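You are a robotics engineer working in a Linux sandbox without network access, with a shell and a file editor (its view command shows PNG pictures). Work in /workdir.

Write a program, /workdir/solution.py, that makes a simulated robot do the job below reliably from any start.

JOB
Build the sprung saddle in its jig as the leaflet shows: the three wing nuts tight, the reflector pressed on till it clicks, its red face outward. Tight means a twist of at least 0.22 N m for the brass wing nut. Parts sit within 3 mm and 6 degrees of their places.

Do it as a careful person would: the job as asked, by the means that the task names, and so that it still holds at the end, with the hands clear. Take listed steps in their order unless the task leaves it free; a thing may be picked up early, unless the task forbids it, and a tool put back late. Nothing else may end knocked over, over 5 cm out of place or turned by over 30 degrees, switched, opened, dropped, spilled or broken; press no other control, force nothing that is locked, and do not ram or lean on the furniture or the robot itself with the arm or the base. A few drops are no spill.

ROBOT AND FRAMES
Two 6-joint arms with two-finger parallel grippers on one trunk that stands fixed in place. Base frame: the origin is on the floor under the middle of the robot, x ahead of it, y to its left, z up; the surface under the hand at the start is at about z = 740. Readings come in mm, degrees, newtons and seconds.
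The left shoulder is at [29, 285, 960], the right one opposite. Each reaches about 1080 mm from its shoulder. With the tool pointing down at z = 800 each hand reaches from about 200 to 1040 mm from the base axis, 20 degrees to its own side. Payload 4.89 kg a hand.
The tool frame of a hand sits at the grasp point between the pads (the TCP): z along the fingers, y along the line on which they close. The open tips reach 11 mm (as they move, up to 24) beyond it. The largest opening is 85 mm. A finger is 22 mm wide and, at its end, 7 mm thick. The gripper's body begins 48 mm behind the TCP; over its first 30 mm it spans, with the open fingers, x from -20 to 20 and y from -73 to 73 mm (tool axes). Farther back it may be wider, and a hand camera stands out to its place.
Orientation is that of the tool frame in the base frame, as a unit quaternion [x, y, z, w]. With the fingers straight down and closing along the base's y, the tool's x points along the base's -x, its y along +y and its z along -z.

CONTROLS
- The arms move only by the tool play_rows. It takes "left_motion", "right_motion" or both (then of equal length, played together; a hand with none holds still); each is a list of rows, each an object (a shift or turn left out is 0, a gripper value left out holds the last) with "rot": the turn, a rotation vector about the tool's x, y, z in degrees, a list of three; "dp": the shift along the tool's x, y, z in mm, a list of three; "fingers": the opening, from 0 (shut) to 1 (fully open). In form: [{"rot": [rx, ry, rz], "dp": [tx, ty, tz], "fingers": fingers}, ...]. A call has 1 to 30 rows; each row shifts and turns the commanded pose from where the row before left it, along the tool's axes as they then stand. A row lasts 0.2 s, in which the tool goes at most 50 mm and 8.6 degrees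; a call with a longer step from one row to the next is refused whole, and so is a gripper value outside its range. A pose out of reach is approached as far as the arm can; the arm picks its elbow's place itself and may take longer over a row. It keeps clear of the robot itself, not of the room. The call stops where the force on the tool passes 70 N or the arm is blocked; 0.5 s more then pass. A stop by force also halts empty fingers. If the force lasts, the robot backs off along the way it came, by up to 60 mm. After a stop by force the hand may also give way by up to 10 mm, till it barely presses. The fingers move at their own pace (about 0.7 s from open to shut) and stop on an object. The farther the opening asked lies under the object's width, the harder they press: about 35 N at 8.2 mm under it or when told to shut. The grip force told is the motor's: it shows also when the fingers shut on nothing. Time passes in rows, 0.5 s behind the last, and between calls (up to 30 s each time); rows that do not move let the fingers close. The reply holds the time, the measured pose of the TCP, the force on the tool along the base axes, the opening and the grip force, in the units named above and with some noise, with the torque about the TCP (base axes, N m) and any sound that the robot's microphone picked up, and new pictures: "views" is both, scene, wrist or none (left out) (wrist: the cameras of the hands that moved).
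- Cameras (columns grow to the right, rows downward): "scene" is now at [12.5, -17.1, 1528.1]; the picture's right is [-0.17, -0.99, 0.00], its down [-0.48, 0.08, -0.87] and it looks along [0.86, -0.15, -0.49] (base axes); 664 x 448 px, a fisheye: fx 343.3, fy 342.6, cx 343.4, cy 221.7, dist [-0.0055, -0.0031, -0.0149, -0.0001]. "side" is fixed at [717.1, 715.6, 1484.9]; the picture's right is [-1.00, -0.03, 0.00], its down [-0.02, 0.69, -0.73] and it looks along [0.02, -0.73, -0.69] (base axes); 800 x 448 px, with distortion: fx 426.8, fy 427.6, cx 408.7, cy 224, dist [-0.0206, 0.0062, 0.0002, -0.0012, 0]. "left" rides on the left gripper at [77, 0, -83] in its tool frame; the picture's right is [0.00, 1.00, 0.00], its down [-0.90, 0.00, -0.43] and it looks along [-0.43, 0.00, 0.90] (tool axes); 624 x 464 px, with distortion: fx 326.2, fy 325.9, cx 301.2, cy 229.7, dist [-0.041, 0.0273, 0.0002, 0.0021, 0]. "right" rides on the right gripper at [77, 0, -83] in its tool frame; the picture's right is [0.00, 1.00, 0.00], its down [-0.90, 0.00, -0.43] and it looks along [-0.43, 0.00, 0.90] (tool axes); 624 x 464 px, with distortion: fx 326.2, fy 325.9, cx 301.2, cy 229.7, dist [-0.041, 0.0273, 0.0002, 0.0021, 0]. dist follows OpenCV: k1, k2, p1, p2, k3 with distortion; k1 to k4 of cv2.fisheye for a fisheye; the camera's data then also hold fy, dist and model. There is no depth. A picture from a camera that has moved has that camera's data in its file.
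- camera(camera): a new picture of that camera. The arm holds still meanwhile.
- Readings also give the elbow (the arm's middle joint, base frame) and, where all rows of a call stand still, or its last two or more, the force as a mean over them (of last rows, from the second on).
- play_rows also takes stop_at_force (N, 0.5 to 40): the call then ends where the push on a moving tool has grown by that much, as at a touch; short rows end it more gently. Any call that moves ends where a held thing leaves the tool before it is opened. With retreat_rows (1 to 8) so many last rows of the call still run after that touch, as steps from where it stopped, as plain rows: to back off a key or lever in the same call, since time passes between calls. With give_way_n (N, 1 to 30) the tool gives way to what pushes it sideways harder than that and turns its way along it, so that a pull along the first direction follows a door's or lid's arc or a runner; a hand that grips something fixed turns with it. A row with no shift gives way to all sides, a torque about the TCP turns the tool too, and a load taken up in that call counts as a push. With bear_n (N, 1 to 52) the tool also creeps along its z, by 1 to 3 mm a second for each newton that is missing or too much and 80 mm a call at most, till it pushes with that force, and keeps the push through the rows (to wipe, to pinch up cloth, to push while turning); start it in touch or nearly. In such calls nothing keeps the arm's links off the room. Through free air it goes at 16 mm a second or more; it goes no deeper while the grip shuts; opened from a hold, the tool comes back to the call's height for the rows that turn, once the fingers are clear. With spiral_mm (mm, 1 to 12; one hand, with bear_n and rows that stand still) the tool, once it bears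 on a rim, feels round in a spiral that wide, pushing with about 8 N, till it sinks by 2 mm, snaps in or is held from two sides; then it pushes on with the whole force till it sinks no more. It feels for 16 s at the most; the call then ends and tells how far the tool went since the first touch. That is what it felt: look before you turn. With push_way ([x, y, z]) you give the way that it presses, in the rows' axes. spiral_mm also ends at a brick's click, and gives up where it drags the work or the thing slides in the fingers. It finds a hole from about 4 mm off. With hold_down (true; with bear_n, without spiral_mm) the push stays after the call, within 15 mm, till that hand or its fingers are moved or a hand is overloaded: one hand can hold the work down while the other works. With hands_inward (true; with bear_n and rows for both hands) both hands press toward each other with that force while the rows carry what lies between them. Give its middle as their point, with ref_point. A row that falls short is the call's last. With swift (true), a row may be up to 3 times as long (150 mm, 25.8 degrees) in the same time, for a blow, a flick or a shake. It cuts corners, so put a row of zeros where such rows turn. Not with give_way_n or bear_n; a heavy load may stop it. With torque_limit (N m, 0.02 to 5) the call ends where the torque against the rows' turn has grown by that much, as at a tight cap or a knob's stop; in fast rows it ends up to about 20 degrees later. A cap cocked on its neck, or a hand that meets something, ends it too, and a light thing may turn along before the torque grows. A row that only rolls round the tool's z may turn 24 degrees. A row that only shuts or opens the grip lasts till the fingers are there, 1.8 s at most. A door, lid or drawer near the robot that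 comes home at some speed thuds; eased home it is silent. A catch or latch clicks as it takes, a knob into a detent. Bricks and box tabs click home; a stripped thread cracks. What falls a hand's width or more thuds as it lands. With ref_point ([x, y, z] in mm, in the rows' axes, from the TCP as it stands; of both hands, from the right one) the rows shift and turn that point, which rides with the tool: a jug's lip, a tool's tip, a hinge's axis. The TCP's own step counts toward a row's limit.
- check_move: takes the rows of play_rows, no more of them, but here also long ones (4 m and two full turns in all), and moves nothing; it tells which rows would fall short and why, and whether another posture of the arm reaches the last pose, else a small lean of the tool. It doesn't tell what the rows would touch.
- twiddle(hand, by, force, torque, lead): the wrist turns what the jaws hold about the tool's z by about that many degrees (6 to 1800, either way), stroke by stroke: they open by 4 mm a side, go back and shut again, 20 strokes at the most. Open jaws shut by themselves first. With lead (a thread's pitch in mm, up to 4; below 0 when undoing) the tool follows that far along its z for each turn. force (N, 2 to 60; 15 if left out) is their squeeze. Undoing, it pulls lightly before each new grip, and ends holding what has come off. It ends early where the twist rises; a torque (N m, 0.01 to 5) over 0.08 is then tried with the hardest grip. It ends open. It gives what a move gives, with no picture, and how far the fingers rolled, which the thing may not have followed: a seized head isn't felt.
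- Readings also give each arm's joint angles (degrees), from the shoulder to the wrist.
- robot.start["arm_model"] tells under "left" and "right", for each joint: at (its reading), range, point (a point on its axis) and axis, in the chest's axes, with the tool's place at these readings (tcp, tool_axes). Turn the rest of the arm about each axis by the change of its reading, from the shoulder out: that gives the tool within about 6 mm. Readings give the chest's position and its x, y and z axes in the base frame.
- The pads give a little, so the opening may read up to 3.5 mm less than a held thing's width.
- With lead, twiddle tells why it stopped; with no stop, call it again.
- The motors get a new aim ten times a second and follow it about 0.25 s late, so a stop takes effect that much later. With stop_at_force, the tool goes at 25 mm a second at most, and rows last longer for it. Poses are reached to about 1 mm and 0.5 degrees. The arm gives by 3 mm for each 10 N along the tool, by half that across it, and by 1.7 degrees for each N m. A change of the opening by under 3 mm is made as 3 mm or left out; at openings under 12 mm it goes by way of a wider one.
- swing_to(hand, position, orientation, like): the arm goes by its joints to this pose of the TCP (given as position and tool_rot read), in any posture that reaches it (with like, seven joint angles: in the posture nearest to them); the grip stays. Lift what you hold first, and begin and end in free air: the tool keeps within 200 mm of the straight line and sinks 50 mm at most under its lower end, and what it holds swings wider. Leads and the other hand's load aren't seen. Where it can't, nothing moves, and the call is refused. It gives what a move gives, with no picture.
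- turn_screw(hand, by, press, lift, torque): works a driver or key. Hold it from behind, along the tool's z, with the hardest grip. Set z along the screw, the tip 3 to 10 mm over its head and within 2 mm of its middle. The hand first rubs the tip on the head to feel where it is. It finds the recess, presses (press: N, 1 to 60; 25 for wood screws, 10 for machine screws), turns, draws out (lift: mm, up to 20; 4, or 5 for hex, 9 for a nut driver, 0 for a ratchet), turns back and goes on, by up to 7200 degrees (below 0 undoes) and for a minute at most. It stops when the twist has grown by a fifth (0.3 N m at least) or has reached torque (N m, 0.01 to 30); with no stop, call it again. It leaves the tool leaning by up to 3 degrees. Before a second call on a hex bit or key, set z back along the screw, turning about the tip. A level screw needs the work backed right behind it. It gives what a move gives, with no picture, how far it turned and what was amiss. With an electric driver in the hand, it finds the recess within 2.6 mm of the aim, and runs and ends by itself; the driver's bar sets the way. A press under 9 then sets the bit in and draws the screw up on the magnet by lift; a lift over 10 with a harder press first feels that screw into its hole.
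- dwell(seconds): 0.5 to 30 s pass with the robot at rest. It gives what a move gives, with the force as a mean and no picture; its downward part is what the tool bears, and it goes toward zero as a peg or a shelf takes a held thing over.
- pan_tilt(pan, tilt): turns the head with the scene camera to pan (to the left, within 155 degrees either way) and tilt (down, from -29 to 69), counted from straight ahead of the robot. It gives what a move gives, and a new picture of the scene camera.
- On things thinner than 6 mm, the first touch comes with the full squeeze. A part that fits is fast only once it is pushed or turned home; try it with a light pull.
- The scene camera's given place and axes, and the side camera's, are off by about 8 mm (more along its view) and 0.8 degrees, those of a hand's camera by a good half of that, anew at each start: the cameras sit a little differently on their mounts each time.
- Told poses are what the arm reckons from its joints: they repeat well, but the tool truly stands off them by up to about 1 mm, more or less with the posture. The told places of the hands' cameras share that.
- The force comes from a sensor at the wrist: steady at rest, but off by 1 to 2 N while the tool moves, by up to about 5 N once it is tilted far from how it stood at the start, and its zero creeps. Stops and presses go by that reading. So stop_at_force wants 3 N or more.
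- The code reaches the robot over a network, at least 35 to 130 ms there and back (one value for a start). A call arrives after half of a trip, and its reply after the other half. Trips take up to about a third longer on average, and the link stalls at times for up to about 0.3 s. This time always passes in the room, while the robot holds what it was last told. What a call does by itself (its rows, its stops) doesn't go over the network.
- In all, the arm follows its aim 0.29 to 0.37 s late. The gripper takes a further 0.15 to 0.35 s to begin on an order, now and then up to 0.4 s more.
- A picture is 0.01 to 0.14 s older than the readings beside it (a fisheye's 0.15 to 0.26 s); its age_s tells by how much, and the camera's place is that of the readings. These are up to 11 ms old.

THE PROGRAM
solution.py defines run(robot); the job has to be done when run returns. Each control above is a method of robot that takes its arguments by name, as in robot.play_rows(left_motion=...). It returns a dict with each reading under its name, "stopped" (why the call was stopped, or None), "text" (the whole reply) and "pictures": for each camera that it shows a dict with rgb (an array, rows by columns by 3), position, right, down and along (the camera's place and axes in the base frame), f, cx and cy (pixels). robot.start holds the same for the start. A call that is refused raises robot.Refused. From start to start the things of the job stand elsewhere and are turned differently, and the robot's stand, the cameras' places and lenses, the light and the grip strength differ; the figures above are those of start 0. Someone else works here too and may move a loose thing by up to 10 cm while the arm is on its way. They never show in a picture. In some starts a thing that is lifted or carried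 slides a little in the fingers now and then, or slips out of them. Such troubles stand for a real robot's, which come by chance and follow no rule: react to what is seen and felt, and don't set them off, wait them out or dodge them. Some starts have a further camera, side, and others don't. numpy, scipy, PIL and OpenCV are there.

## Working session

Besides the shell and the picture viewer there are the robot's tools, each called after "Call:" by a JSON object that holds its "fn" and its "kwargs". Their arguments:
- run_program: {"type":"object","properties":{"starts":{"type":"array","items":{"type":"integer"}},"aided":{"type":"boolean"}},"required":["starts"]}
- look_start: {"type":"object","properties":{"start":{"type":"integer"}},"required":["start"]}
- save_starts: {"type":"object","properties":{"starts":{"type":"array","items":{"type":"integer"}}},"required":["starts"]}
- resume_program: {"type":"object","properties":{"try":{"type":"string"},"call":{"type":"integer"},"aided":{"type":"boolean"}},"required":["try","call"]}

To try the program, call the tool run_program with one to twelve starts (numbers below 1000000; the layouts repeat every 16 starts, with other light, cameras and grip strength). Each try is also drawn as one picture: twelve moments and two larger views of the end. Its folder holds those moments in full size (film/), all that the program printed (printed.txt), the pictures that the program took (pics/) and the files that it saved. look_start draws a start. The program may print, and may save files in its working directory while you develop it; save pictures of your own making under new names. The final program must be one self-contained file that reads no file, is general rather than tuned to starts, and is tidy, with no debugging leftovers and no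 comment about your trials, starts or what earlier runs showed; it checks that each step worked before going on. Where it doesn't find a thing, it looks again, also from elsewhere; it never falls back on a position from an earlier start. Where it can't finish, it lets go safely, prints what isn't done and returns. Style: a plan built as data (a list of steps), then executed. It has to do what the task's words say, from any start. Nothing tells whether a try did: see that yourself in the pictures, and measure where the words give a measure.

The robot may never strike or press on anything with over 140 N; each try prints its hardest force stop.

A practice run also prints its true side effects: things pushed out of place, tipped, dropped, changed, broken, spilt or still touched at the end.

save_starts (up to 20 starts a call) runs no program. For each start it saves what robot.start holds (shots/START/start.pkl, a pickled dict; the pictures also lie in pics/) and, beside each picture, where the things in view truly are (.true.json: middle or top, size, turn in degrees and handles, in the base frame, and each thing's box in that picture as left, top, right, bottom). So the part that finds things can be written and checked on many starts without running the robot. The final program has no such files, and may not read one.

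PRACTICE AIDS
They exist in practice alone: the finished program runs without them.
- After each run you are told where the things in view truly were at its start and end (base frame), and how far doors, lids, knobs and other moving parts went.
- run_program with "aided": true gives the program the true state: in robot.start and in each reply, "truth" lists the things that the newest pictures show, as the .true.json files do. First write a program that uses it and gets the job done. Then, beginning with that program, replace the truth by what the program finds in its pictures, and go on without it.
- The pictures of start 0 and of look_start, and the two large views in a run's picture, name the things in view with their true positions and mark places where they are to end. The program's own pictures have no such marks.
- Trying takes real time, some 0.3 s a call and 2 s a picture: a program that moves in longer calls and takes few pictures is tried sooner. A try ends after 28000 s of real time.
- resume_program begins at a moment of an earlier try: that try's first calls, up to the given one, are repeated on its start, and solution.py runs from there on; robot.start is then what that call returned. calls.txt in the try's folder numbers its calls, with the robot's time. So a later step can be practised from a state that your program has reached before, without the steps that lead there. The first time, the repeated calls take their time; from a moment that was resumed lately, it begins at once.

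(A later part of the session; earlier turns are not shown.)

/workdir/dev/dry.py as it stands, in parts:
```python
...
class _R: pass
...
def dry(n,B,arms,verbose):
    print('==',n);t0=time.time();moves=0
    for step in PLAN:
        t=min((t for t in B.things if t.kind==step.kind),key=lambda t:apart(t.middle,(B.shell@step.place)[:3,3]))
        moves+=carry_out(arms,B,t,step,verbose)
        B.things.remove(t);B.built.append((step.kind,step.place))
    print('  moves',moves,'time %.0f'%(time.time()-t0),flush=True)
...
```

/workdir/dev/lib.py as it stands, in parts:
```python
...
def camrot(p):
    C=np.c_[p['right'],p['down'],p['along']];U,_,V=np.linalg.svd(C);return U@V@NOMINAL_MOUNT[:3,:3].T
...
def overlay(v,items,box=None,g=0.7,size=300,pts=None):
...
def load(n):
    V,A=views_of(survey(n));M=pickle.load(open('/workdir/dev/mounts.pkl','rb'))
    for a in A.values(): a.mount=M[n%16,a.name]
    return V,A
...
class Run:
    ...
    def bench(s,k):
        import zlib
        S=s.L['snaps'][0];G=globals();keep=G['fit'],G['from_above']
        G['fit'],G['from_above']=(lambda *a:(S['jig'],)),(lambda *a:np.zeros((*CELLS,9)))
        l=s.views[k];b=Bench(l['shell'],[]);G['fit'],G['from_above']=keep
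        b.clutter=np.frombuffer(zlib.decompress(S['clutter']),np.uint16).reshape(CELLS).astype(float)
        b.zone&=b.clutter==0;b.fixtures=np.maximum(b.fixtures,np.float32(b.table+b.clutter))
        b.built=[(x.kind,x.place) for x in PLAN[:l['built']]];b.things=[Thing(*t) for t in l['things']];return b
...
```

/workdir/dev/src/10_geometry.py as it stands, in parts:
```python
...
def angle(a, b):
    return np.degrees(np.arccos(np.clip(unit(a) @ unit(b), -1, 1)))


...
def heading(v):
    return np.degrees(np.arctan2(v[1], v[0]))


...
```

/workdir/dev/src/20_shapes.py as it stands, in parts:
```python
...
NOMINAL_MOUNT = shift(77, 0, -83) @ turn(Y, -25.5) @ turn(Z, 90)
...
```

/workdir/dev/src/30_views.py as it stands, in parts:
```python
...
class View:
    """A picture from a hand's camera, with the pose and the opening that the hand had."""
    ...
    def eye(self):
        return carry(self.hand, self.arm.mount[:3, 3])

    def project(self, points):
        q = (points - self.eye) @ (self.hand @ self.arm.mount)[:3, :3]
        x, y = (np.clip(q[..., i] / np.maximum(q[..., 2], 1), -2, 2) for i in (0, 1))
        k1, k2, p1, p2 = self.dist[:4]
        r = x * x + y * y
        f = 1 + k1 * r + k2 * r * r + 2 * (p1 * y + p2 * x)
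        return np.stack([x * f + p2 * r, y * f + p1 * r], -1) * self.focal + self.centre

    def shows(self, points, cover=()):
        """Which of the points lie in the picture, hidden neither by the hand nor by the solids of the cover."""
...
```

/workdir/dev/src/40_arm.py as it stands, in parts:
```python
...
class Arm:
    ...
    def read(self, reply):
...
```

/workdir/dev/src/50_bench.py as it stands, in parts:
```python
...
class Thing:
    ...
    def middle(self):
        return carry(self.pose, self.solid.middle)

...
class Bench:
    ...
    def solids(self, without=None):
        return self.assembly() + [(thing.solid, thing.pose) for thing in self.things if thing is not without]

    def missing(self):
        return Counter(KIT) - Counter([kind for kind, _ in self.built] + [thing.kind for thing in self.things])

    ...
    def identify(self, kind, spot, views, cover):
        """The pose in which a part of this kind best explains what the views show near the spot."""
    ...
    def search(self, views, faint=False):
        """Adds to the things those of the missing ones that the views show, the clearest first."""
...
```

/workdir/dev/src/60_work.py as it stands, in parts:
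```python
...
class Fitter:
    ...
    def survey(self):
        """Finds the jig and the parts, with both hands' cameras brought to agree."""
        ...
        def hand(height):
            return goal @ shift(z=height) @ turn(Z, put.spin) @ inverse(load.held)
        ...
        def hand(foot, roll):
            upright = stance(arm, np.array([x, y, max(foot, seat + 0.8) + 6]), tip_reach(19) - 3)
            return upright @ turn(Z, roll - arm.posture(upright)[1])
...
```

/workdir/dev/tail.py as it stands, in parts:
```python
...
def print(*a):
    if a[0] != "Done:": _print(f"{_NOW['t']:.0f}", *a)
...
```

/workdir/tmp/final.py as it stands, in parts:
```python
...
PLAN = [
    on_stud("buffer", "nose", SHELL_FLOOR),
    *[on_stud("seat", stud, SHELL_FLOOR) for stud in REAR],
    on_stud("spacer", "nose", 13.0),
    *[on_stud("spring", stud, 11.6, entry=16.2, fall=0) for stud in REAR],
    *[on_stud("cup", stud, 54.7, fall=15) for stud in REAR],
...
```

Call:
{"fn": "run_program", "kwargs": {"starts": [100,101,102,103,104,105]}}

```text
start 100: the program ran to its end; ended at 1050 s after 401 calls; force stops 0; side effects: none; picture: runs/030_start100/film.png
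truly, at the start (base frame, mm): rubber spring seat middle [599.0, -238.0, 746.0], turned -171.0 degrees; coil spring middle [948.0, -198.0, 773.0], turned -44.0 degrees; spring cup middle [820.0, -190.0, 755.0], turned -90.0 degrees; rubber spring seat middle [735.0, -197.0, 755.0], turned -111.0 degrees; coil spring middle [836.0, -392.0, 773.0], turned -162.0 degrees; spring cup middle [788.0, -336.0, 755.0], turned 88.0 degrees; cream rubber buffer middle [723.0, 166.0, 754.0], turned 129.0 degrees; cream rubber buffer middle [686.0, 385.0, 754.0], turned -110.0 degrees; cream rubber buffer middle [788.0, 185.0, 754.0], turned -90.0 degrees; cream rubber buffer middle [814.0, 272.0, 754.0], turned 34.0 degrees; brass nose spacer middle [800.0, 355.0, 776.0], turned -90.0 degrees; black saddle frame middle [962.0, 291.0, 766.0], turned 176.0 degrees; seat post middle [735.0, 355.0, 801.0], turned -90.0 degrees; red post collar middle [664.0, 218.0, 751.0], turned -87.0 degrees; brass wing nut middle [744.0, -322.0, 760.0], turned 82.0 degrees; brass wing nut middle [967.0, -298.0, 760.0], turned 51.0 degrees
truly, at the end (base frame, mm): rubber spring seat middle [874.0, -59.0, 758.0], turned -155.0 degrees; coil spring middle [785.0, -57.0, 784.0], turned -29.0 degrees; spring cup middle [875.0, -59.0, 810.0], turned -91.0 degrees; rubber spring seat middle [784.0, -58.0, 758.0], turned -112.0 degrees; coil spring middle [874.0, -59.0, 784.0], turned -133.0 degrees; spring cup middle [784.0, -58.0, 810.0], turned 102.0 degrees; cream rubber buffer middle [784.0, -58.0, 824.0], turned 115.0 degrees; cream rubber buffer middle [874.0, -59.0, 824.0], turned -127.0 degrees; cream rubber buffer middle [831.0, 90.0, 825.0], turned -109.0 degrees; cream rubber buffer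 middle [831.0, 89.0, 757.0], turned 30.0 degrees; brass nose spacer middle [831.0, 90.0, 789.0], turned -106.0 degrees; black saddle frame middle [829.0, -3.0, 833.0], turned -91.0 degrees; seat post middle [830.0, 3.0, 872.0], turned -106.0 degrees; red post collar middle [830.0, 3.0, 857.0], turned -104.0 degrees; brass wing nut middle [784.0, -58.0, 840.0], turned 131.0 degrees; brass wing nut middle [874.0, -59.0, 840.0], turned 121.0 degrees
Done: buffer on the nose stud
Done: seat on the rear right stud
Done: seat on the rear left stud
Done: spacer on the nose stud
Done: spring on the rear right stud
Done: spring on the rear left stud
Done: cup on the rear right stud
Done: cup on the rear left stud
Done: frame on the studs
Done: buffer on the nose stud
Done: buffer on the rear left stud
Done: buffer on the rear right stud
Done: nut on the nose stud
Done: nut on the rear left stud
Done: nut on the rear right stud
Done: post in the socket
Done: collar on the socket
Done: reflector on the tab

start 101: the program ran to its end; ended at 1140 s after 445 calls; force stops 0; side effects: none; picture: runs/030_start101/film.png
truly, at the start (base frame, mm): rubber spring seat middle [714.0, -348.0, 751.0], turned -123.0 degrees; coil spring middle [955.0, -190.0, 773.0], turned -90.0 degrees; spring cup middle [1003.0, -120.0, 755.0], turned -175.0 degrees; rubber spring seat middle [801.0, -312.0, 755.0], turned -55.0 degrees; coil spring middle [922.0, -263.0, 773.0], turned -168.0 degrees; spring cup middle [870.0, -265.0, 755.0], turned -90.0 degrees; cream rubber buffer middle [780.0, 185.0, 754.0], turned -90.0 degrees; cream rubber buffer middle [759.0, 239.0, 754.0], turned -15.0 degrees; cream rubber buffer middle [852.0, 198.0, 754.0], turned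 -40.0 degrees; cream rubber buffer middle [838.0, 243.0, 754.0], turned -90.0 degrees; brass nose spacer middle [837.0, 334.0, 776.0], turned 163.0 degrees; black saddle frame middle [952.0, 279.0, 766.0], turned -90.0 degrees; seat post middle [785.0, 355.0, 801.0], turned -90.0 degrees; red post collar middle [580.0, 258.0, 747.0], turned 131.0 degrees; brass wing nut middle [778.0, -421.0, 749.0], turned 166.0 degrees; brass wing nut middle [968.0, -339.0, 760.0], turned 75.0 degrees
truly, at the end (base frame, mm): rubber spring seat middle [923.0, -60.0, 758.0], turned -110.0 degrees; coil spring middle [833.0, -58.0, 784.0], turned -91.0 degrees; spring cup middle [834.0, -59.0, 810.0], turned -159.0 degrees; rubber spring seat middle [833.0, -58.0, 758.0], turned -63.0 degrees; coil spring middle [924.0, -60.0, 784.0], turned -152.0 degrees; spring cup middle [923.0, -60.0, 810.0], turned -75.0 degrees; cream rubber buffer middle [881.0, 89.0, 757.0], turned -1.0 degrees; cream rubber buffer middle [882.0, 89.0, 825.0], turned 73.0 degrees; cream rubber buffer middle [924.0, -59.0, 824.0], turned -56.0 degrees; cream rubber buffer middle [834.0, -58.0, 824.0], turned -102.0 degrees; brass nose spacer middle [881.0, 88.0, 789.0], turned 13.0 degrees; black saddle frame middle [880.0, -4.0, 833.0], turned -91.0 degrees; seat post middle [880.0, 3.0, 872.0], turned -96.0 degrees; red post collar middle [879.0, 3.0, 857.0], turned 99.0 degrees; brass wing nut middle [923.0, -60.0, 840.0], turned 125.0 degrees; brass wing nut middle [833.0, -58.0, 840.0], turned 144.0 degrees
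Done: buffer on the nose stud
Trouble: the fingers did not close on the seat
Done: seat on the rear right stud
Done: seat on the rear left stud
Done: spacer on the nose stud
Done: spring on the rear right stud
Done: spring on the rear left stud
Done: cup on the rear right stud
Done: cup on the rear left stud
Done: frame on the studs
Done: buffer on the nose stud
Done: buffer on the rear left stud
Done: buffer on the rear right stud
Done: nut on the nose stud
Done: nut on the rear left stud
Trouble: the fingers did not close on the nut
Done: nut on the rear right stud
Done: post in the socket
Done: collar on the socket
Done: reflector on the tab

start 102: the program ran to its end; ended at 1107 s after 445 calls; force stops 0; side effects: none; picture: runs/030_start102/film.png
truly, at the start (base frame, mm): rubber spring seat middle [725.0, -390.0, 755.0], turned 49.0 degrees; coil spring middle [880.0, -182.0, 773.0], turned -30.0 degrees; spring cup middle [820.0, -190.0, 755.0], turned -90.0 degrees; rubber spring seat middle [739.0, -217.0, 755.0], turned 124.0 degrees; coil spring middle [941.0, -253.0, 773.0], turned -94.0 degrees; spring cup middle [911.0, -306.0, 755.0], turned -1.0 degrees; cream rubber buffer middle [685.0, 175.0, 754.0], turned 159.0 degrees; cream rubber buffer middle [572.0, 417.0, 745.0], turned -37.0 degrees; cream rubber buffer middle [794.0, 217.0, 754.0], turned 77.0 degrees; cream rubber buffer middle [804.0, 397.0, 754.0], turned 27.0 degrees; brass nose spacer middle [819.0, 340.0, 776.0], turned 115.0 degrees; black saddle frame middle [902.0, 279.0, 766.0], turned -90.0 degrees; seat post middle [735.0, 355.0, 801.0], turned -90.0 degrees; red post collar middle [675.0, 367.0, 754.0], turned -80.0 degrees; brass wing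 nut middle [632.0, -233.0, 751.0], turned 164.0 degrees; brass wing nut middle [825.0, -379.0, 760.0], turned 56.0 degrees
truly, at the end (base frame, mm): rubber spring seat middle [785.0, -57.0, 758.0], turned 61.0 degrees; coil spring middle [784.0, -57.0, 784.0], turned -16.0 degrees; spring cup middle [875.0, -58.0, 810.0], turned -92.0 degrees; rubber spring seat middle [874.0, -58.0, 758.0], turned 137.0 degrees; coil spring middle [875.0, -58.0, 784.0], turned -80.0 degrees; spring cup middle [785.0, -57.0, 810.0], turned 14.0 degrees; cream rubber buffer middle [831.0, 91.0, 825.0], turned 159.0 degrees; cream rubber buffer middle [831.0, 91.0, 757.0], turned -67.0 degrees; cream rubber buffer middle [785.0, -57.0, 824.0], turned 44.0 degrees; cream rubber buffer middle [875.0, -58.0, 824.0], turned 91.0 degrees; brass nose spacer middle [832.0, 90.0, 789.0], turned 94.0 degrees; black saddle frame middle [831.0, -2.0, 833.0], turned -91.0 degrees; seat post middle [830.0, 5.0, 872.0], turned -106.0 degrees; red post collar middle [831.0, 4.0, 857.0], turned 1.0 degrees; brass wing nut middle [784.0, -57.0, 840.0], turned 103.0 degrees; brass wing nut middle [874.0, -58.0, 840.0], turned -54.0 degrees
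Done: buffer on the nose stud
Done: seat on the rear right stud
Done: seat on the rear left stud
Done: spacer on the nose stud
Done: spring on the rear right stud
Done: spring on the rear left stud
Done: cup on the rear right stud
Done: cup on the rear left stud
Done: frame on the studs
Done: buffer on the nose stud
Done: buffer on the rear left stud
Done: buffer on the rear right stud
Done: nut on the nose stud
Done: nut on the rear left stud
Trouble: the nut left the right hand
Done: nut on the rear right stud
Done: post in the socket
Done: collar on the socket
Done: reflector on the tab

start 103: the program ran to its end; ended at 981 s after 390 calls; force stops 0; side effects: none; picture: runs/030_start103/film.png
truly, at the start (base frame, mm): rubber spring seat middle [585.0, -255.0, 746.0], turned 146.0 degrees; coil spring middle [944.0, -206.0, 773.0], turned 115.0 degrees; spring cup middle [878.0, -196.0, 755.0], turned 33.0 degrees; rubber spring seat middle [697.0, -196.0, 755.0], turned -35.0 degrees; coil spring middle [963.0, -325.0, 773.0], turned 76.0 degrees; spring cup middle [841.0, -383.0, 755.0], turned -158.0 degrees; cream rubber buffer middle [744.0, 183.0, 754.0], turned -84.0 degrees; cream rubber buffer middle [739.0, 313.0, 754.0], turned -73.0 degrees; cream rubber buffer middle [788.0, 185.0, 754.0], turned -90.0 degrees; cream rubber buffer middle [810.0, 396.0, 754.0], turned 63.0 degrees; brass nose spacer middle [800.0, 355.0, 776.0], turned -90.0 degrees; black saddle frame middle [902.0, 279.0, 766.0], turned -90.0 degrees; seat post middle [735.0, 355.0, 801.0], turned -90.0 degrees; red post collar middle [568.0, 283.0, 747.0], turned 50.0 degrees; brass wing nut middle [777.0, -197.0, 760.0], turned -63.0 degrees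; brass wing nut middle [959.0, -270.0, 760.0], turned 161.0 degrees
truly, at the end (base frame, mm): rubber spring seat middle [874.0, -57.0, 758.0], turned 156.0 degrees; coil spring middle [783.0, -56.0, 784.0], turned 130.0 degrees; spring cup middle [874.0, -56.0, 810.0], turned 48.0 degrees; rubber spring seat middle [784.0, -55.0, 758.0], turned -33.0 degrees; coil spring middle [874.0, -56.0, 784.0], turned 91.0 degrees; spring cup middle [784.0, -56.0, 810.0], turned -141.0 degrees; cream rubber buffer middle [831.0, 92.0, 757.0], turned -97.0 degrees; cream rubber buffer middle [874.0, -57.0, 824.0], turned -179.0 degrees; cream rubber buffer middle [830.0, 92.0, 825.0], turned -60.0 degrees; cream rubber buffer middle [783.0, -56.0, 824.0], turned -41.0 degrees; brass nose spacer middle [830.0, 92.0, 789.0], turned -105.0 degrees; black saddle frame middle [830.0, -1.0, 833.0], turned -91.0 degrees; seat post middle [830.0, 6.0, 872.0], turned -104.0 degrees; red post collar middle [830.0, 6.0, 857.0], turned 25.0 degrees; brass wing nut middle [830.0, 92.0, 841.0], turned -36.0 degrees; brass wing nut middle [874.0, -57.0, 840.0], turned -47.0 degrees
Done: buffer on the nose stud
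Done: seat on the rear right stud
Done: seat on the rear left stud
Done: spacer on the nose stud
Done: spring on the rear right stud
Done: spring on the rear left stud
Done: cup on the rear right stud
Done: cup on the rear left stud
Done: frame on the studs
Done: buffer on the nose stud
Done: buffer on the rear left stud
Done: buffer on the rear right stud
Done: nut on the nose stud
Done: nut on the rear left stud
Done: nut on the rear right stud
Done: post in the socket
Done: collar on the socket
Done: reflector on the tab

start 104: the program ran to its end; ended at 1133 s after 441 calls; force stops 0; side effects: none; picture: runs/030_start104/film.png
truly, at the start (base frame, mm): rubber spring seat middle [573.0, -300.0, 746.0], turned -112.0 degrees; coil spring middle [905.0, -190.0, 773.0], turned -90.0 degrees; spring cup middle [826.0, -172.0, 755.0], turned 13.0 degrees; rubber spring seat middle [643.0, -251.0, 746.0], turned 122.0 degrees; coil spring middle [962.0, -349.0, 773.0], turned -67.0 degrees; spring cup middle [842.0, -245.0, 755.0], turned 17.0 degrees; cream rubber buffer middle [726.0, 155.0, 754.0], turned -94.0 degrees; cream rubber buffer middle [673.0, 312.0, 750.0], turned -90.0 degrees; cream rubber buffer middle [885.0, 397.0, 754.0], turned -107.0 degrees; cream rubber buffer middle [823.0, 358.0, 754.0], turned -91.0 degrees; brass nose spacer middle [825.0, 237.0, 776.0], turned -64.0 degrees; black saddle frame middle [998.0, 303.0, 765.0], turned -179.0 degrees; seat post middle [735.0, 355.0, 801.0], turned -90.0 degrees; red post collar middle [694.0, 445.0, 747.0], turned 59.0 degrees; brass wing nut middle [753.0, -272.0, 760.0], turned 92.0 degrees; brass wing nut middle [920.0, -268.0, 760.0], turned 127.0 degrees
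truly, at the end (base frame, mm): rubber spring seat middle [785.0, -58.0, 758.0], turned -96.0 degrees; coil spring middle [874.0, -60.0, 784.0], turned -91.0 degrees; spring cup middle [785.0, -59.0, 810.0], turned -19.0 degrees; rubber spring seat middle [875.0, -60.0, 758.0], turned 136.0 degrees; coil spring middle [785.0, -58.0, 784.0], turned -56.0 degrees; spring cup middle [875.0, -60.0, 810.0], turned 29.0 degrees; cream rubber buffer middle [784.0, -59.0, 824.0], turned -110.0 degrees; cream rubber buffer middle [874.0, -60.0, 824.0], turned -77.0 degrees; cream rubber buffer middle [832.0, 89.0, 757.0], turned -125.0 degrees; cream rubber buffer middle [832.0, 89.0, 825.0], turned -147.0 degrees; brass nose spacer middle [832.0, 90.0, 789.0], turned -87.0 degrees; black saddle frame middle [830.0, -4.0, 833.0], turned -91.0 degrees; seat post middle [831.0, 3.0, 872.0], turned -108.0 degrees; red post collar middle [830.0, 3.0, 857.0], turned 22.0 degrees; brass wing nut middle [874.0, -60.0, 840.0], turned 146.0 degrees; brass wing nut middle [784.0, -58.0, 840.0], turned -41.0 degrees
Done: buffer on the nose stud
Done: seat on the rear right stud
Done: seat on the rear left stud
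Done: spacer on the nose stud
Done: spring on the rear right stud
Done: spring on the rear left stud
Trouble: the cup left the right hand
Done: cup on the rear right stud
Done: cup on the rear left stud
Done: frame on the studs
Trouble: the buffer left the left hand
Done: buffer on the nose stud
Done: buffer on the rear left stud
Done: buffer on the rear right stud
Done: nut on the nose stud
Done: nut on the rear left stud
Done: nut on the rear right stud
Done: post in the socket
Done: collar on the socket
Trouble: the reflector left the left hand
Trouble: the fingers did not close on the reflector
Done: reflector on the tab

start 105: the program ran to its end; ended at 2186 s after 631 calls; force stops 0; side effects: none; picture: runs/030_start105/film.png
truly, at the start (base frame, mm): rubber spring seat middle [731.0, -413.0, 752.0], turned -13.0 degrees; coil spring middle [886.0, -166.0, 773.0], turned 86.0 degrees; spring cup middle [831.0, -218.0, 755.0], turned 79.0 degrees; rubber spring seat middle [692.0, -270.0, 755.0], turned 24.0 degrees; coil spring middle [804.0, -445.0, 757.0], turned 174.0 degrees; spring cup middle [871.0, -326.0, 755.0], turned -42.0 degrees; cream rubber buffer middle [726.0, 169.0, 754.0], turned -19.0 degrees; cream rubber buffer middle [514.0, 225.0, 745.0], turned 69.0 degrees; cream rubber buffer middle [788.0, 185.0, 754.0], turned -90.0 degrees; cream rubber buffer middle [784.0, 234.0, 754.0], turned -160.0 degrees; brass nose spacer middle [788.0, 347.0, 776.0], turned 52.0 degrees; black saddle frame middle [902.0, 279.0, 766.0], turned -90.0 degrees; seat post middle [735.0, 355.0, 801.0], turned -90.0 degrees; red post collar middle [601.0, 203.0, 747.0], turned -92.0 degrees; brass wing nut middle [756.0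, -191.0, 760.0], turned -4.0 degrees; brass wing nut middle [970.0, -412.0, 754.0], turned -116.0 degrees
truly, at the end (base frame, mm): rubber spring seat middle [875.0, -59.0, 758.0], turned 89.0 degrees; coil spring middle [875.0, -58.0, 784.0], turned 88.0 degrees; spring cup middle [785.0, -57.0, 810.0], turned 91.0 degrees; rubber spring seat middle [785.0, -57.0, 758.0], turned 37.0 degrees; coil spring middle [785.0, -57.0, 784.0], turned 150.0 degrees; spring cup middle [875.0, -59.0, 810.0], turned -30.0 degrees; cream rubber buffer middle [874.0, -59.0, 824.0], turned -35.0 degrees; cream rubber buffer middle [831.0, 90.0, 825.0], turned 52.0 degrees; cream rubber buffer middle [784.0, -58.0, 824.0], turned -105.0 degrees; cream rubber buffer middle [832.0, 90.0, 757.0], turned -176.0 degrees; brass nose spacer middle [832.0, 91.0, 789.0], turned 18.0 degrees; black saddle frame middle [830.0, -3.0, 833.0], turned -91.0 degrees; seat post middle [758.0, 406.0, 764.0], turned 32.0 degrees; red post collar middle [601.0, 203.0, 747.0], turned -92.0 degrees; brass wing nut middle [831.0, 90.0, 841.0], turned -60.0 degrees; brass wing nut middle [874.0, -59.0, 840.0], turned -65.0 degrees
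Done: buffer on the nose stud
Done: seat on the rear right stud
Done: seat on the rear left stud
Trouble: the spacer left the left hand
Done: spacer on the nose stud
Done: spring on the rear right stud
Done: spring on the rear left stud
Done: cup on the rear right stud
Done: cup on the rear left stud
Done: frame on the studs
Done: buffer on the nose stud
Done: buffer on the rear left stud
Done: buffer on the rear right stud
Done: nut on the nose stud
Done: nut on the rear left stud
Done: nut on the rear right stud
Trouble: the post left the left hand
Trouble: no post is within reach
Trouble: no post is within reach
Trouble: no post is within reach
Trouble: no post is within reach
Trouble: the fingers did not close on the post
Trouble: no post is in sight
Trouble: no post is within reach
Stopped (8 attempts failed). Not done: post in the socket; collar on the socket; reflector on the tab
```

View /workdir/runs/030_start105/film.png

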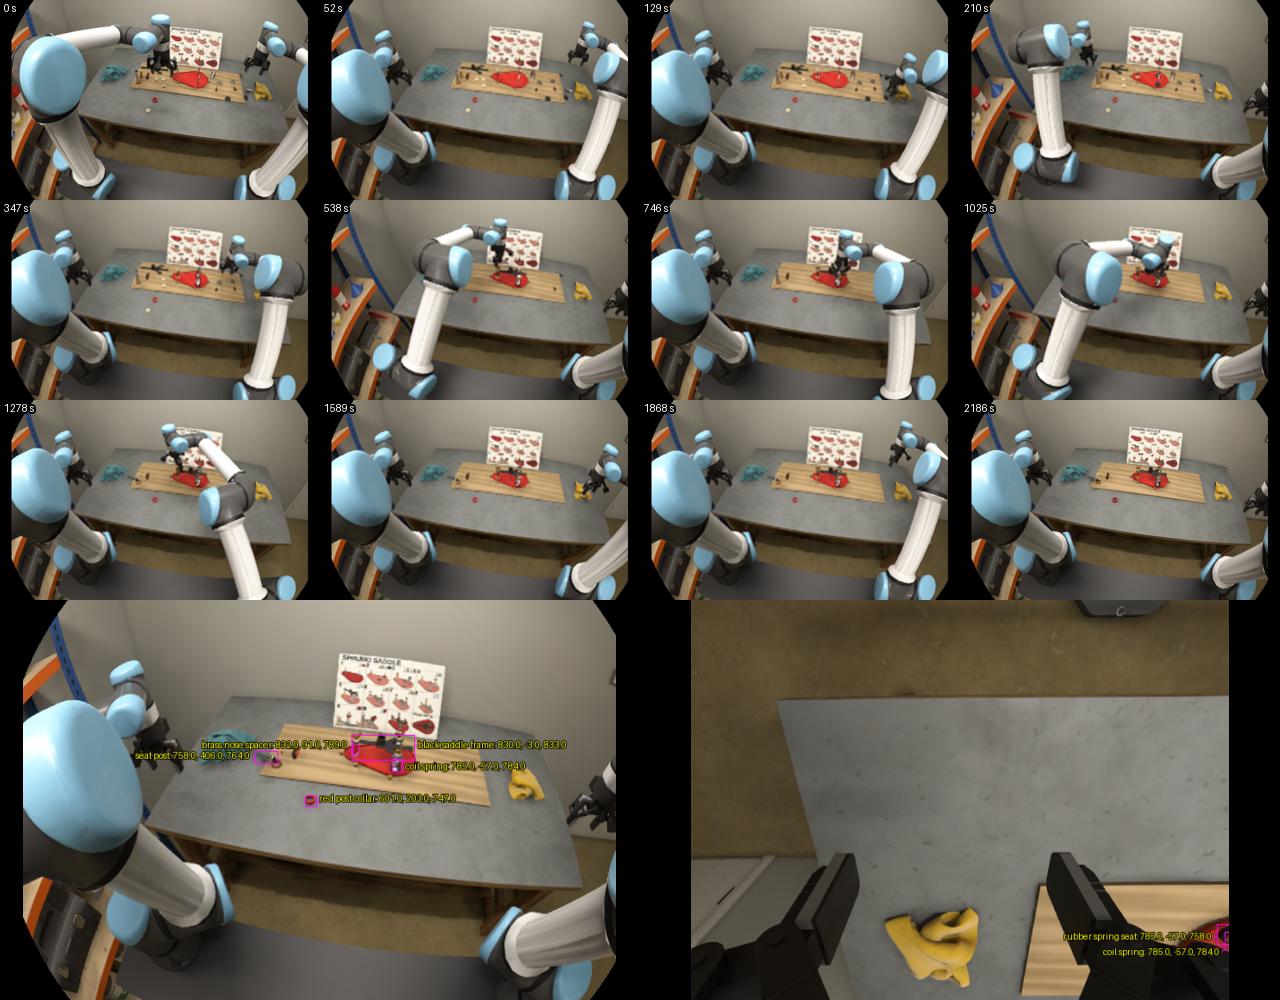

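```bash
cd /workdir; grep -n "" runs/030_start105/calls.txt | sed -n '395,470p' | cut -c1-200; ls runs/030_start105/pics | wc -l; ls runs/030_start105/pics | tail -3
```

```text
395:395 1023.0 s play_rows
396:396 1025.1 s play_rows
397:397 1027.5 s play_rows
398:398 1042.5 s play_rows
399:399 1043.4 s play_rows
400:400 1045.5 s play_rows
401:401 1048.1 s play_rows
402:402 1050.0 s play_rows
403:403 1052.1 s play_rows
404:404 1053.8 s play_rows
405:405 1073.0 s play_rows
406:406 1076.5 s play_rows
407:407 1078.2 s play_rows
408:408 1082.4 s play_rows
409:409 1084.5 s play_rows
410:410 1086.3 s play_rows
411:411 1097.8 s play_rows
412:412 1098.9 s play_rows
413:413 1101.7 s play_rows
414:414 1104.3 s play_rows
415:415 1107.0 s play_rows
416:416 1109.2 s play_rows
417:417 1111.0 s play_rows
418:418 1126.0 s play_rows
419:419 1128.3 s play_rows
420:420 1130.5 s play_rows
421:421 1132.8 s play_rows
422:422 1145.9 s play_rows
423:423 1149.6 s play_rows
424:424 1151.7 s play_rows
425:425 1156.1 s play_rows
426:426 1158.2 s play_rows
427:427 1160.0 s play_rows
428:428 1176.1 s play_rows
429:429 1178.5 s play_rows
430:430 1180.6 s play_rows
431:431 1182.9 s play_rows
432:432 1196.1 s play_rows
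433:433 1197.1 s play_rows
434:434 1199.2 s play_rows
435:435 1201.9 s play_rows
436:436 1203.8 s play_rows
437:437 1205.9 s play_rows
438:438 1207.8 s play_rows
439:439 1226.9 s play_rows
440:440 1230.4 s play_rows
441:441 1232.2 s play_rows
442:442 1236.4 s play_rows
443:443 1238.5 s play_rows
444:444 1240.2 s play_rows
445:445 1250.7 s play_rows
446:446 1251.7 s play_rows
447:447 1254.5 s play_rows
448:448 1256.9 s play_rows
449:449 1259.9 s play_rows
450:450 1262.1 s play_rows
451:451 1263.8 s play_rows
452:452 1278.0 s play_rows
453:453 1280.3 s play_rows
454:454 1282.4 s play_rows
455:455 1284.8 s play_rows
456:456 1297.9 s play_rows
457:457 1300.4 s play_rows
458:458 1302.5 s play_rows
459:459 1304.8 s play_rows
460:460 1307.4 s play_rows
461:461 1322.9 s play_rows
462:462 1325.7 s play_rows
463:463 1328.3 s play_rows
464:464 1330.4 s play_rows
465:465 1332.5 s play_rows
466:466 1335.2 s play_rows
467:467 1356.2 s play_rows
468:468 1358.8 s play_rows
469:469 1360.9 s play_rows
470:470 1363.0 s play_rows
630
692_right.png
693_right.json
693_right.png
```

```bash
cd /workdir; cat > dev/raw.py <<'E'
# views of a run that kept no log, rebuilt from its pictures
exec(open('/workdir/dev/dry.py').read().split("if __name__")[0])
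np.set_printoptions(precision=1,suppress=True,linewidth=200)
def d(t): return f"{t.kind} {t.middle.round()} tilt {angle(t.pose[:3,2],Z):.0f} yaw {heading(t.pose[:3,2]):.0f} s {t.share:.2f} g {t.gain:.0f} c {t.colour:.2f} e {t.exposure:.1f}"
class Raw:
    def __init__(s,name):
        s.dir=sorted(glob.glob(f"/workdir/runs/{name}*"),key=len)[0]
        s.files=sorted((f for f in glob.glob(s.dir+'/pics/*.png') if ('left' in f or 'right' in f)),key=lambda f:int(f.split('/')[-1].split('_')[0]))
        s.files=[f for f in s.files if int(f.split('/')[-1].split('_')[0])>0]
        r=_R();r.start=pickle.load(open('/workdir/shots/0/start.pkl','rb'));s.F=F=Fitter(r);s.arms=F.arms
        cache=s.dir+'/raw.pkl'
        if os.path.exists(cache):
            M,F.bench=pickle.load(open(cache,'rb'));F.bench.things=[Thing(*t) for t in F.bench.things]
            for a,(m,o) in zip(F.arms,M): a.mount,a.offset=m,o
        else:
            it=iter(range(999));F.rest=lambda a:None;F.view_from=lambda a,p,o=85:s.view(next(it),o)
            F.survey();T=F.bench.things;F.bench.things=[(t.kind,t.pose) for t in T]
            pickle.dump(([(a.mount,a.offset) for a in F.arms],F.bench),open(cache,'wb'));F.bench.things=T
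        s.B=F.bench
    def cam(s,k): return json.load(open(s.files[k][:-4]+'.json'))
    def view(s,k,width=85):
        p=s.cam(k);a=s.arms['right' in s.files[k].split('/')[-1]];a.pose=np.eye(4);a.pose[:3,:3]=camrot(p)
        a.pose[:3,3]=p['position']-a.pose[:3,:3]@NOMINAL_MOUNT[:3,3]+a.offset;a.width=width
        v=View(a,{**p,'rgb':cv2.imread(s.files[k])[...,::-1].copy()});v.k=k;return v
    __getitem__=view
    def stage(s,n,keep=None):
        B=s.B;B.built=[(x.kind,x.place) for x in PLAN[:n]];left={x.kind for x in PLAN[n+1:]} if keep is None else keep
        B.things=[t for t in B.things if t.kind in left];return B
E
cat > tmp/w1.py <<'E'
exec(open('/workdir/dev/raw.py').read())
R=Raw('030_start105');print(len(R.files),R.cam(0).keys())
p=np.array([758,406,764.]);ims=[]
for k in range(100,len(R.files)):
    v=R[k]
    if v.shows(p[None])[0] and np.linalg.norm(v.eye-p)<420:
        print(k,R.files[k].split('/')[-1],v.hand[:3,3],round(np.linalg.norm(v.eye-p)),end=' | ')
        u=v.project(p);im=overlay(v,[],box=(u[0],u[1],90),pts=p[None]+500);cv2.putText(im,str(k),(2,14),0,.5,(255,255,0));ims.append(im)
ims=ims[:12]+[0*ims[0]]*(12-len(ims[:12]))
cv2.imwrite('tmp/o.png',np.vstack([np.hstack(ims[i:i+4]) for i in (0,4,8)])[...,::-1])
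E
python tmp/w1.py 2>&1 | tail -20 | cut -c1-2500
```

```text
311 dict_keys(['position', 'right', 'down', 'along', 'f', 'cx', 'cy', 'fy', 'dist', 'model', 'age_s'])
100 431_left.png [732.6 356.2 907.7] 243 | 101 435_left.png [732.7 356.2 968.8] 296 | 104 440_left.png [628.8 425.7 908.7] 306 | 105 441_left.png [630.  287.1 908.6] 335 | 106 442_left.png [735.3 356.6 908.4] 250 | 130 475_left.png [857.9 247.6 812.3] 229 | 132 477_left.png [847.2 373.3 909.8] 224 | 133 478_left.png [846.8 234.1 909.4] 300 | 163 516_left.png [560.9 421.7 967.6] 395 | 165 518_left.png [720.4 262.1 970.8] 340 | 167 520_left.png [851.3 420.8 970.8] 284 | 170 524_left.png [670.9 211.1 969. ] 398 | 172 526_left.png [801.3 371.5 970.2] 293 | 178 535_left.png [680.3 403.3 927.6] 276 | 179 536_left.png [742.8 371.3 908.6] 250 | 182 545_left.png [640.5 442.8 908.1] 301 | 183 546_left.png [641.3 304.8 909.1] 321 | 184 547_left.png [747.1 374.3 908.6] 242 | 213 580_left.png [588.4 450.6 967.8] 379 | 215 582_left.png [751.2 291.2 969.4] 305 | 217 584_left.png [880.3 451.5 969.5] 297 | 218 585_left.png [690.2 411.9 927.5] 279 | 219 586_left.png [722.8 349.4 907.5] 263 | 220 587_left.png [624.7 421.7 909.5] 308 | 221 588_left.png [624.5 282.8 909.5] 341 | 222 589_left.png [732.  353.  908.5] 252 | 227 594_left.png [539.3 399.6 971.3] 398 | 229 597_left.png [700.4 241.9 969. ] 378 | 231 599_left.png [831.2 401.5 970.1] 292 | 244 614_left.png [640.3 181.2 968.9] 420 | 246 617_left.png [770.  341.7 969.7] 302 | 261 635_left.png [718.2 492.5 817.7] 179 | 262 636_left.png [775.4 421.3 826. ] 106 | 263 637_left.png [684.  490.1 909.9] 290 | 264 638_left.png [684.1 350.7 909.1] 280 | 265 639_left.png [790.4 421.  908.1] 227 | 270 644_left.png [579.3 440.8 969. ] 373 | 272 646_left.png [740.5 281.1 970.9] 342 | 274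 648_left.png [870.1 441.3 969.2] 288 | 287 664_left.png [680.5 222.3 969.2] 366 | 289 666_left.png [809.4 381.3 969.4] 284 | 
```

View /workdir/tmp/o.png

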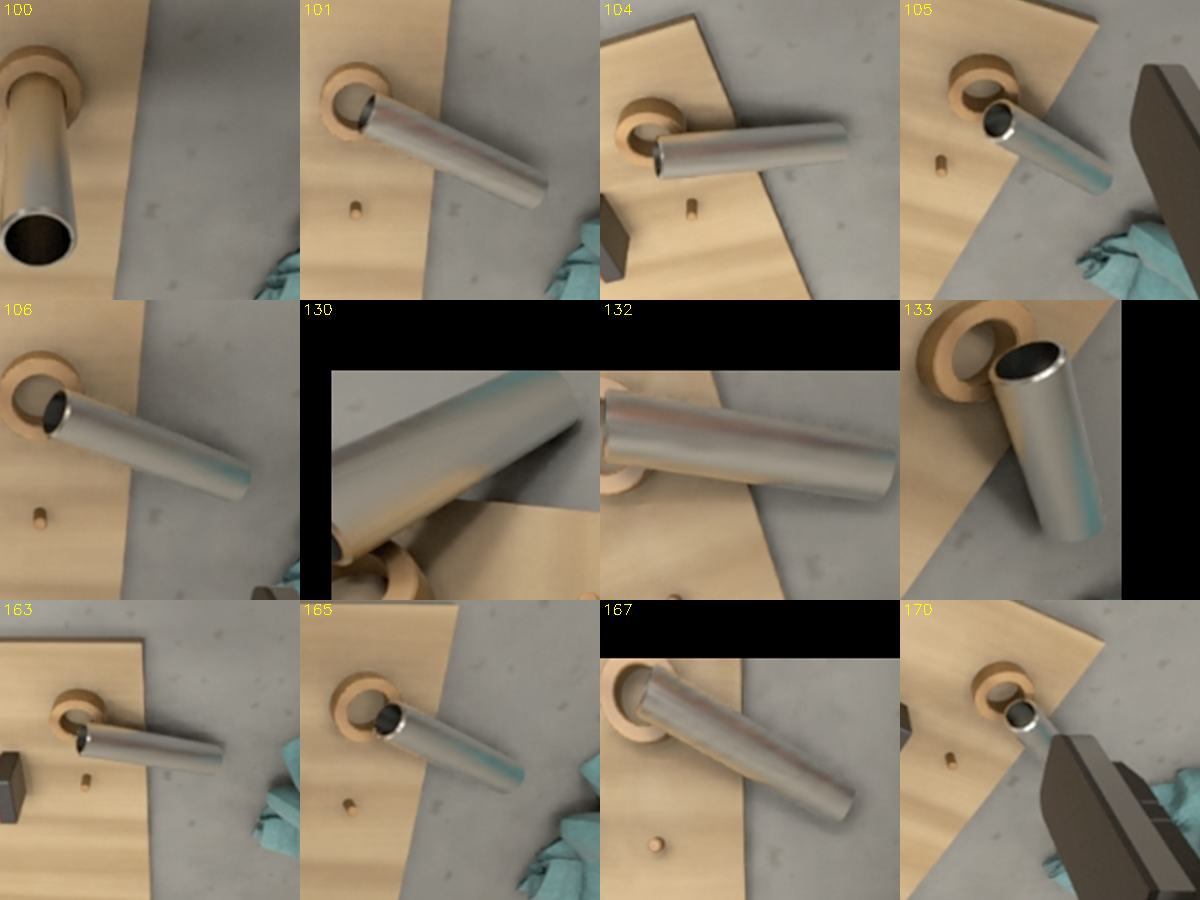

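```bash
cd /workdir; grep -l "post left\|DROP post" runs/*/trace.txt | while read f; do echo $f; grep -h "post left\|DROP post\|choose.* post\|inspect.* post\|FAILED post" $f | cut -c1-130 | head -8; done
cat > tmp/w2.py <<'E'
exec(open('/workdir/dev/raw.py').read())
R=Raw('030_start105');B=R.stage(15);print(B.missing(),[d(t) for t in B.things])
f2=B.identify
def g2(kind,spot,*a):
    t=f2(kind,spot,*a);print('  ',spot,d(t),t.likely);return t
B.identify=g2
V=[R[k] for k in (104,105,106)];B.search(V);print(B.missing())
B.identify('post',np.array([758,406.]),V,B.solids())
E
python tmp/w2.py
```

```text
runs/023_start34/trace.txt
 713.1 c295   choose left post [734.8 304.3 800.2] tilt 2 cost 10 direct True lean 10 yaw 0 open 40
 721.6 c298   inspect True post [735.2 304.4 800.3] tilt 0 [ 0.2 -0.6 -0.7]
 727.9 c301   FORCED DROP post 4
 730.1 c302   TROUBLE the post left the left hand
 745.6 c309   choose left post [779.4  44.5 758.7] tilt 89 cost 101 direct False lean 32 yaw 66 open 40
 755.4 c311   inspect False post [779.4  44.5 758.7] tilt 89 [ 154.4 -117.5   11.7]
 764.0 c314   choose left post [897.6 -12.8 759.1] tilt 88 cost 182 direct False lean 26 yaw -69 open 40
 773.9 c316   inspect False post [897.6 -12.8 759.1] tilt 88 [ 272.6 -174.8   12.1]
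runs/023_start35/trace.txt
 695.0 c297   choose left post [734.4 355.  800.6] tilt 1 cost 7 direct True lean 10 yaw 0 open 40
 703.1 c300   inspect True post [734.7 355.2 800.5] tilt 0 [-0.3  0.2 -0.5]
 709.1 c303   FORCED DROP post 4
 711.5 c304   TROUBLE the post left the left hand
 726.4 c311   choose left post [734.2 355.8 801.3] tilt 0 cost 7 direct True lean 10 yaw -0 open 40
 730.4 c313   inspect True post [734.5 355.9 800.5] tilt 0 [ 0.5 -0.1 -0.5]
runs/023_start39/trace.txt
1171.0 c458   choose left post [735.1 354.3 800.8] tilt 1 cost 7 direct True lean 10 yaw 0 open 40
1178.9 c461   inspect True post [736.9 354.  800.7] tilt 3 [ 1.9 -1.  -0.3]
1184.7 c464   FORCED DROP post 4
1186.8 c465   TROUBLE the post left the left hand
1201.1 c472   choose left post [859.8 411.6 791.6] tilt 4 cost 7 direct True lean 6 yaw 15 open 40
1207.0 c474   inspect False post [859.8 411.6 791.6] tilt 4 [291.8 128.6  44.6]
1227.8 c482   choose left post [734.3 353.4 800.4] tilt 1 cost 7 direct True lean 11 yaw 15 open 40
1234.0 c484   inspect False post [734.3 353.4 800.4] tilt 1 [166.3  70.4  53.4]
runs/023_start94/trace.txt
 825.6 c363   choose left post [734.4 454.1 801. ] tilt 0 cost 2 direct True lean 0 yaw 15 open 40
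 829.9 c365   inspect True post [735.  454.8 800.7] tilt 0 [ 0.  -0.2 -0.3]
 835.6 c368   FORCED DROP post 11
 839.1 c369   TROUBLE the post left the left hand
 851.6 c376   choose left post [876.7 182.4 760.5] tilt 90 cost 164 direct False lean 18 yaw -68 open 40
 860.8 c378   inspect False post [876.7 182.4 760.5] tilt 90 [ 287.7 -161.6   13.5]
 868.4 c381   choose left post [987.  371.9 756.1] tilt 89 cost 60 direct True lean 51 yaw 84 open 40
 877.2 c383   inspect False post [987.  371.9 756.1] tilt 89 [398.   27.9   9.1]
runs/025_start38/trace.txt
1068.1 c444   choose left post [735.2 355.3 799.1] tilt 1 cost 7 direct True lean 11 yaw -0 open 40
1076.0 c447   inspect True post [733.6 355.  800.1] tilt 2 [-1.4 -0.  -0.9]
1081.8 c450   FORCED DROP post 6
1084.2 c451   TROUBLE the post left the left hand
1098.4 c458   choose left post [776.4 347.8 758.1] tilt 90 cost 52 direct True lean 50 yaw 70 open 40
1107.5 c460   inspect True post [776.2 347.6 758.4] tilt 90 [ 0.2 -0.4 -1.6]
runs/025_start40/trace.txt
1125.6 c440   choose left post [735.3 355.  801.8] tilt 0 cost 7 direct True lean 10 yaw 0 open 40
1133.7 c443   inspect True post [735.1 355.  801.1] tilt 0 [ 0.1 -0.   0.1]
1139.4 c446   FORCED DROP post 11
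1142.8 c447   TROUBLE the post left the left hand
1155.2 c454   choose left post [829.5 208.9 759.8] tilt 89 cost 36 direct True lean 49 yaw 61 open 40
1166.8 c456   inspect True post [829.1 207.2 759.6] tilt 87 [ 2.1 -1.8 -0.4]
runs/025_start41/trace.txt
 937.9 c358   choose left post [734.4 354.8 800.5] tilt 1 cost 7 direct True lean 10 yaw 0 open 40
 945.9 c361   inspect True post [734.5 355.2 800.1] tilt 0 [-0.5  0.2 -0.9]
 952.1 c364   FORCED DROP post 5
 955.1 c365   TROUBLE the post left the left hand
 969.7 c372   choose left post [985.8 390.5 756.3] tilt 89 cost 49 direct True lean 51 yaw 84 open 40
 978.9 c374   inspect False post [985.8 390.5 756.3] tilt 89 [252.8  44.5 -45.7]
 987.5 c377   choose left post [811.5 411.8 748.4] tilt 90 cost 64 direct True lean 52 yaw 7 open 40
 996.3 c379   inspect True post [800.2 411.7 749.7] tilt 90 [ 67.2  65.7 -52.3]
runs/025_start42/trace.txt
1093.4 c417   choose left post [734.6 454.7 800.9] tilt 0 cost 2 direct True lean 0 yaw 15 open 40
1102.4 c420   inspect True post [735.  454.9 800.3] tilt 0 [ 0.  -0.1 -0.7]
1108.2 c423   FORCED DROP post 11
1111.7 c424   TROUBLE the post left the left hand
1125.3 c431   choose right post [ 987.8 -161.6  755. ] tilt 89 cost 70 direct True lean 53 yaw -82 open 32
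1140.1 c434   inspect False post [ 987.8 -161.6  755. ] tilt 89 [ 319.8 -708.6    8. ]
1162.6 c441   choose left post [ 737.6 -295.7  759.9] tilt 88 cost 35 direct True lean 48 yaw -8 open 40
1176.7 c444   inspect False post [ 737.6 -295.7  759.9] tilt 88 [  69.6 -842.7   12.9]
runs/026_start45/trace.txt
 835.4 c364   choose left post [734.9 305.3 800.9] tilt 1 cost 10 direct True lean 10 yaw -0 open 40
 843.5 c367   inspect True post [735.  305.1 801.1] tilt 0 [-0.   0.1  0.1]
 850.4 c370   FORCED DROP post 4
 852.5 c371   TROUBLE the post left the left hand
 866.9 c378   choose left post [787.2 295.5 768.2] tilt 81 cost 34 direct True lean 41 yaw -17 open 40
 876.1 c380   inspect True post [787.5 295.1 768.1] tilt 81 [ 0.5 -0.9  0.1]
runs/026_start47/trace.txt
 681.7 c283   choose left post [734.4 455.2 800.9] tilt 0 cost 2 direct True lean 0 yaw 15 open 40
 690.0 c286   inspect True post [735.3 455.  800.7] tilt 0 [ 0.3 -0.  -0.3]
 696.1 c289   FORCED DROP post 8
 699.1 c290   TROUBLE the post left the left hand
 749.6 c306   choose left post [739.6 449.9 801.2] tilt 10 cost 8 direct True lean 0 yaw -59 open 40
 759.7 c308   inspect True post [741.7 448.8 801.7] tilt 10 [-36.3 127.8   0.7]
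 966.7 c363   choose right post [ 987.1 -218.6  755.8] tilt 88 cost 58 direct True lean 50 yaw -85 open 40
 982.9 c366   inspect False post [ 987.1 -218.6  755.8] tilt 88 [ 209.1 -539.6  -45.2]
runs/026_start49/trace.txt
 899.7 c368   choose left post [734.4 306.4 800.2] tilt 1 cost 10 direct True lean 9 yaw -0 open 40
 907.8 c371   inspect True post [735.5 304.8 800.4] tilt 0 [ 0.5 -0.2 -0.6]
 914.0 c374   FORCED DROP post 5
 916.7 c375   TROUBLE the post left the left hand
 930.5 c382   choose left post [734.7 305.1 800.4] tilt 0 cost 10 direct True lean 10 yaw 0 open 40
 934.7 c384   inspect True post [734.7 305.  800.3] tilt 0 [-0.3 -0.  -0.7]
runs/029_start57/trace.txt
 926.7 c348   choose left post [734.8 354.4 801.6] tilt 1 cost 7 direct True lean 10 yaw 0 open 40
 935.0 c351   inspect True post [735.7 354.8 800.7] tilt 0 [ 0.7 -0.2 -0.3]
 942.9 c355   TROUBLE the post left the left hand
 958.3 c362   choose left post [734.6 354.2 801. ] tilt 0 cost 7 direct True lean 10 yaw 0 open 40
 962.5 c364   inspect True post [734.1 354.6 800.6] tilt 0 [-0.9 -0.4 -0.4]
Counter({'post': 1}) ['collar [602. 204. 747.] tilt 1 yaw 103 s 0.00 g 0 c 0.00 e 0.0', 'reflector [795. 301. 763.] tilt 0 yaw -85 s 0.00 g 0 c 0.00 e 0.0']
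   [735.3 356.7 748.5] post [729. 354. 801.] tilt 6 yaw -72 s 0.06 g -872 c 0.12 e 3.0 False
   [659. 515.] post [658. 527. 791.] tilt 1 yaw -151 s -0.03 g -887 c 0.06 e 2.3 False
   [651. 553.] post [664. 543. 791.] tilt 3 yaw 178 s -0.05 g -880 c 0.07 e 2.2 False
   [703. 535.] post [710. 528. 791.] tilt 1 yaw -146 s 0.07 g -624 c 0.19 e 2.6 False
   [747. 377.] post [752. 387. 759.] tilt 89 yaw 61 s 0.15 g -352 c 0.19 e 3.0 False
   [907. 619.] post [916. 627. 750.] tilt 89 yaw 108 s 0.20 g -106 c 0.16 e 1.6 False
   [775.  85.] post [773.  80. 759.] tilt 89 yaw 68 s 0.21 g 11 c 0.13 e 1.1 False
   [827. 143.] post [827. 139. 803.] tilt 2 yaw 104 s 0.09 g -369 c 0.06 e 1.4 False
   [963. 387.] post [960. 390. 800.] tilt 1 yaw -177 s 0.12 g -204 c 0.01 e 0.9 False
   [829. 299.] post [816. 298. 800.] tilt 3 yaw -18 s 0.06 g -525 c 0.03 e 2.0 False
   [885.  89.] post [898. 103. 773.] tilt 95 yaw 83 s 0.30 g 86 c 0.00 e 1.4 True
   [803. 495.] post [815. 504. 750.] tilt 89 yaw 169 s 0.08 g -357 c 0.29 e 1.8 False
   [867. 485.] post [864. 495. 791.] tilt 1 yaw 160 s 0.43 g 167 c 0.22 e 0.7 True
Counter({'post': 1})
   [758. 406.] post [751. 409. 759.] tilt 91 yaw 69 s 0.30 g 371 c 0.20 e 3.0 True
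```

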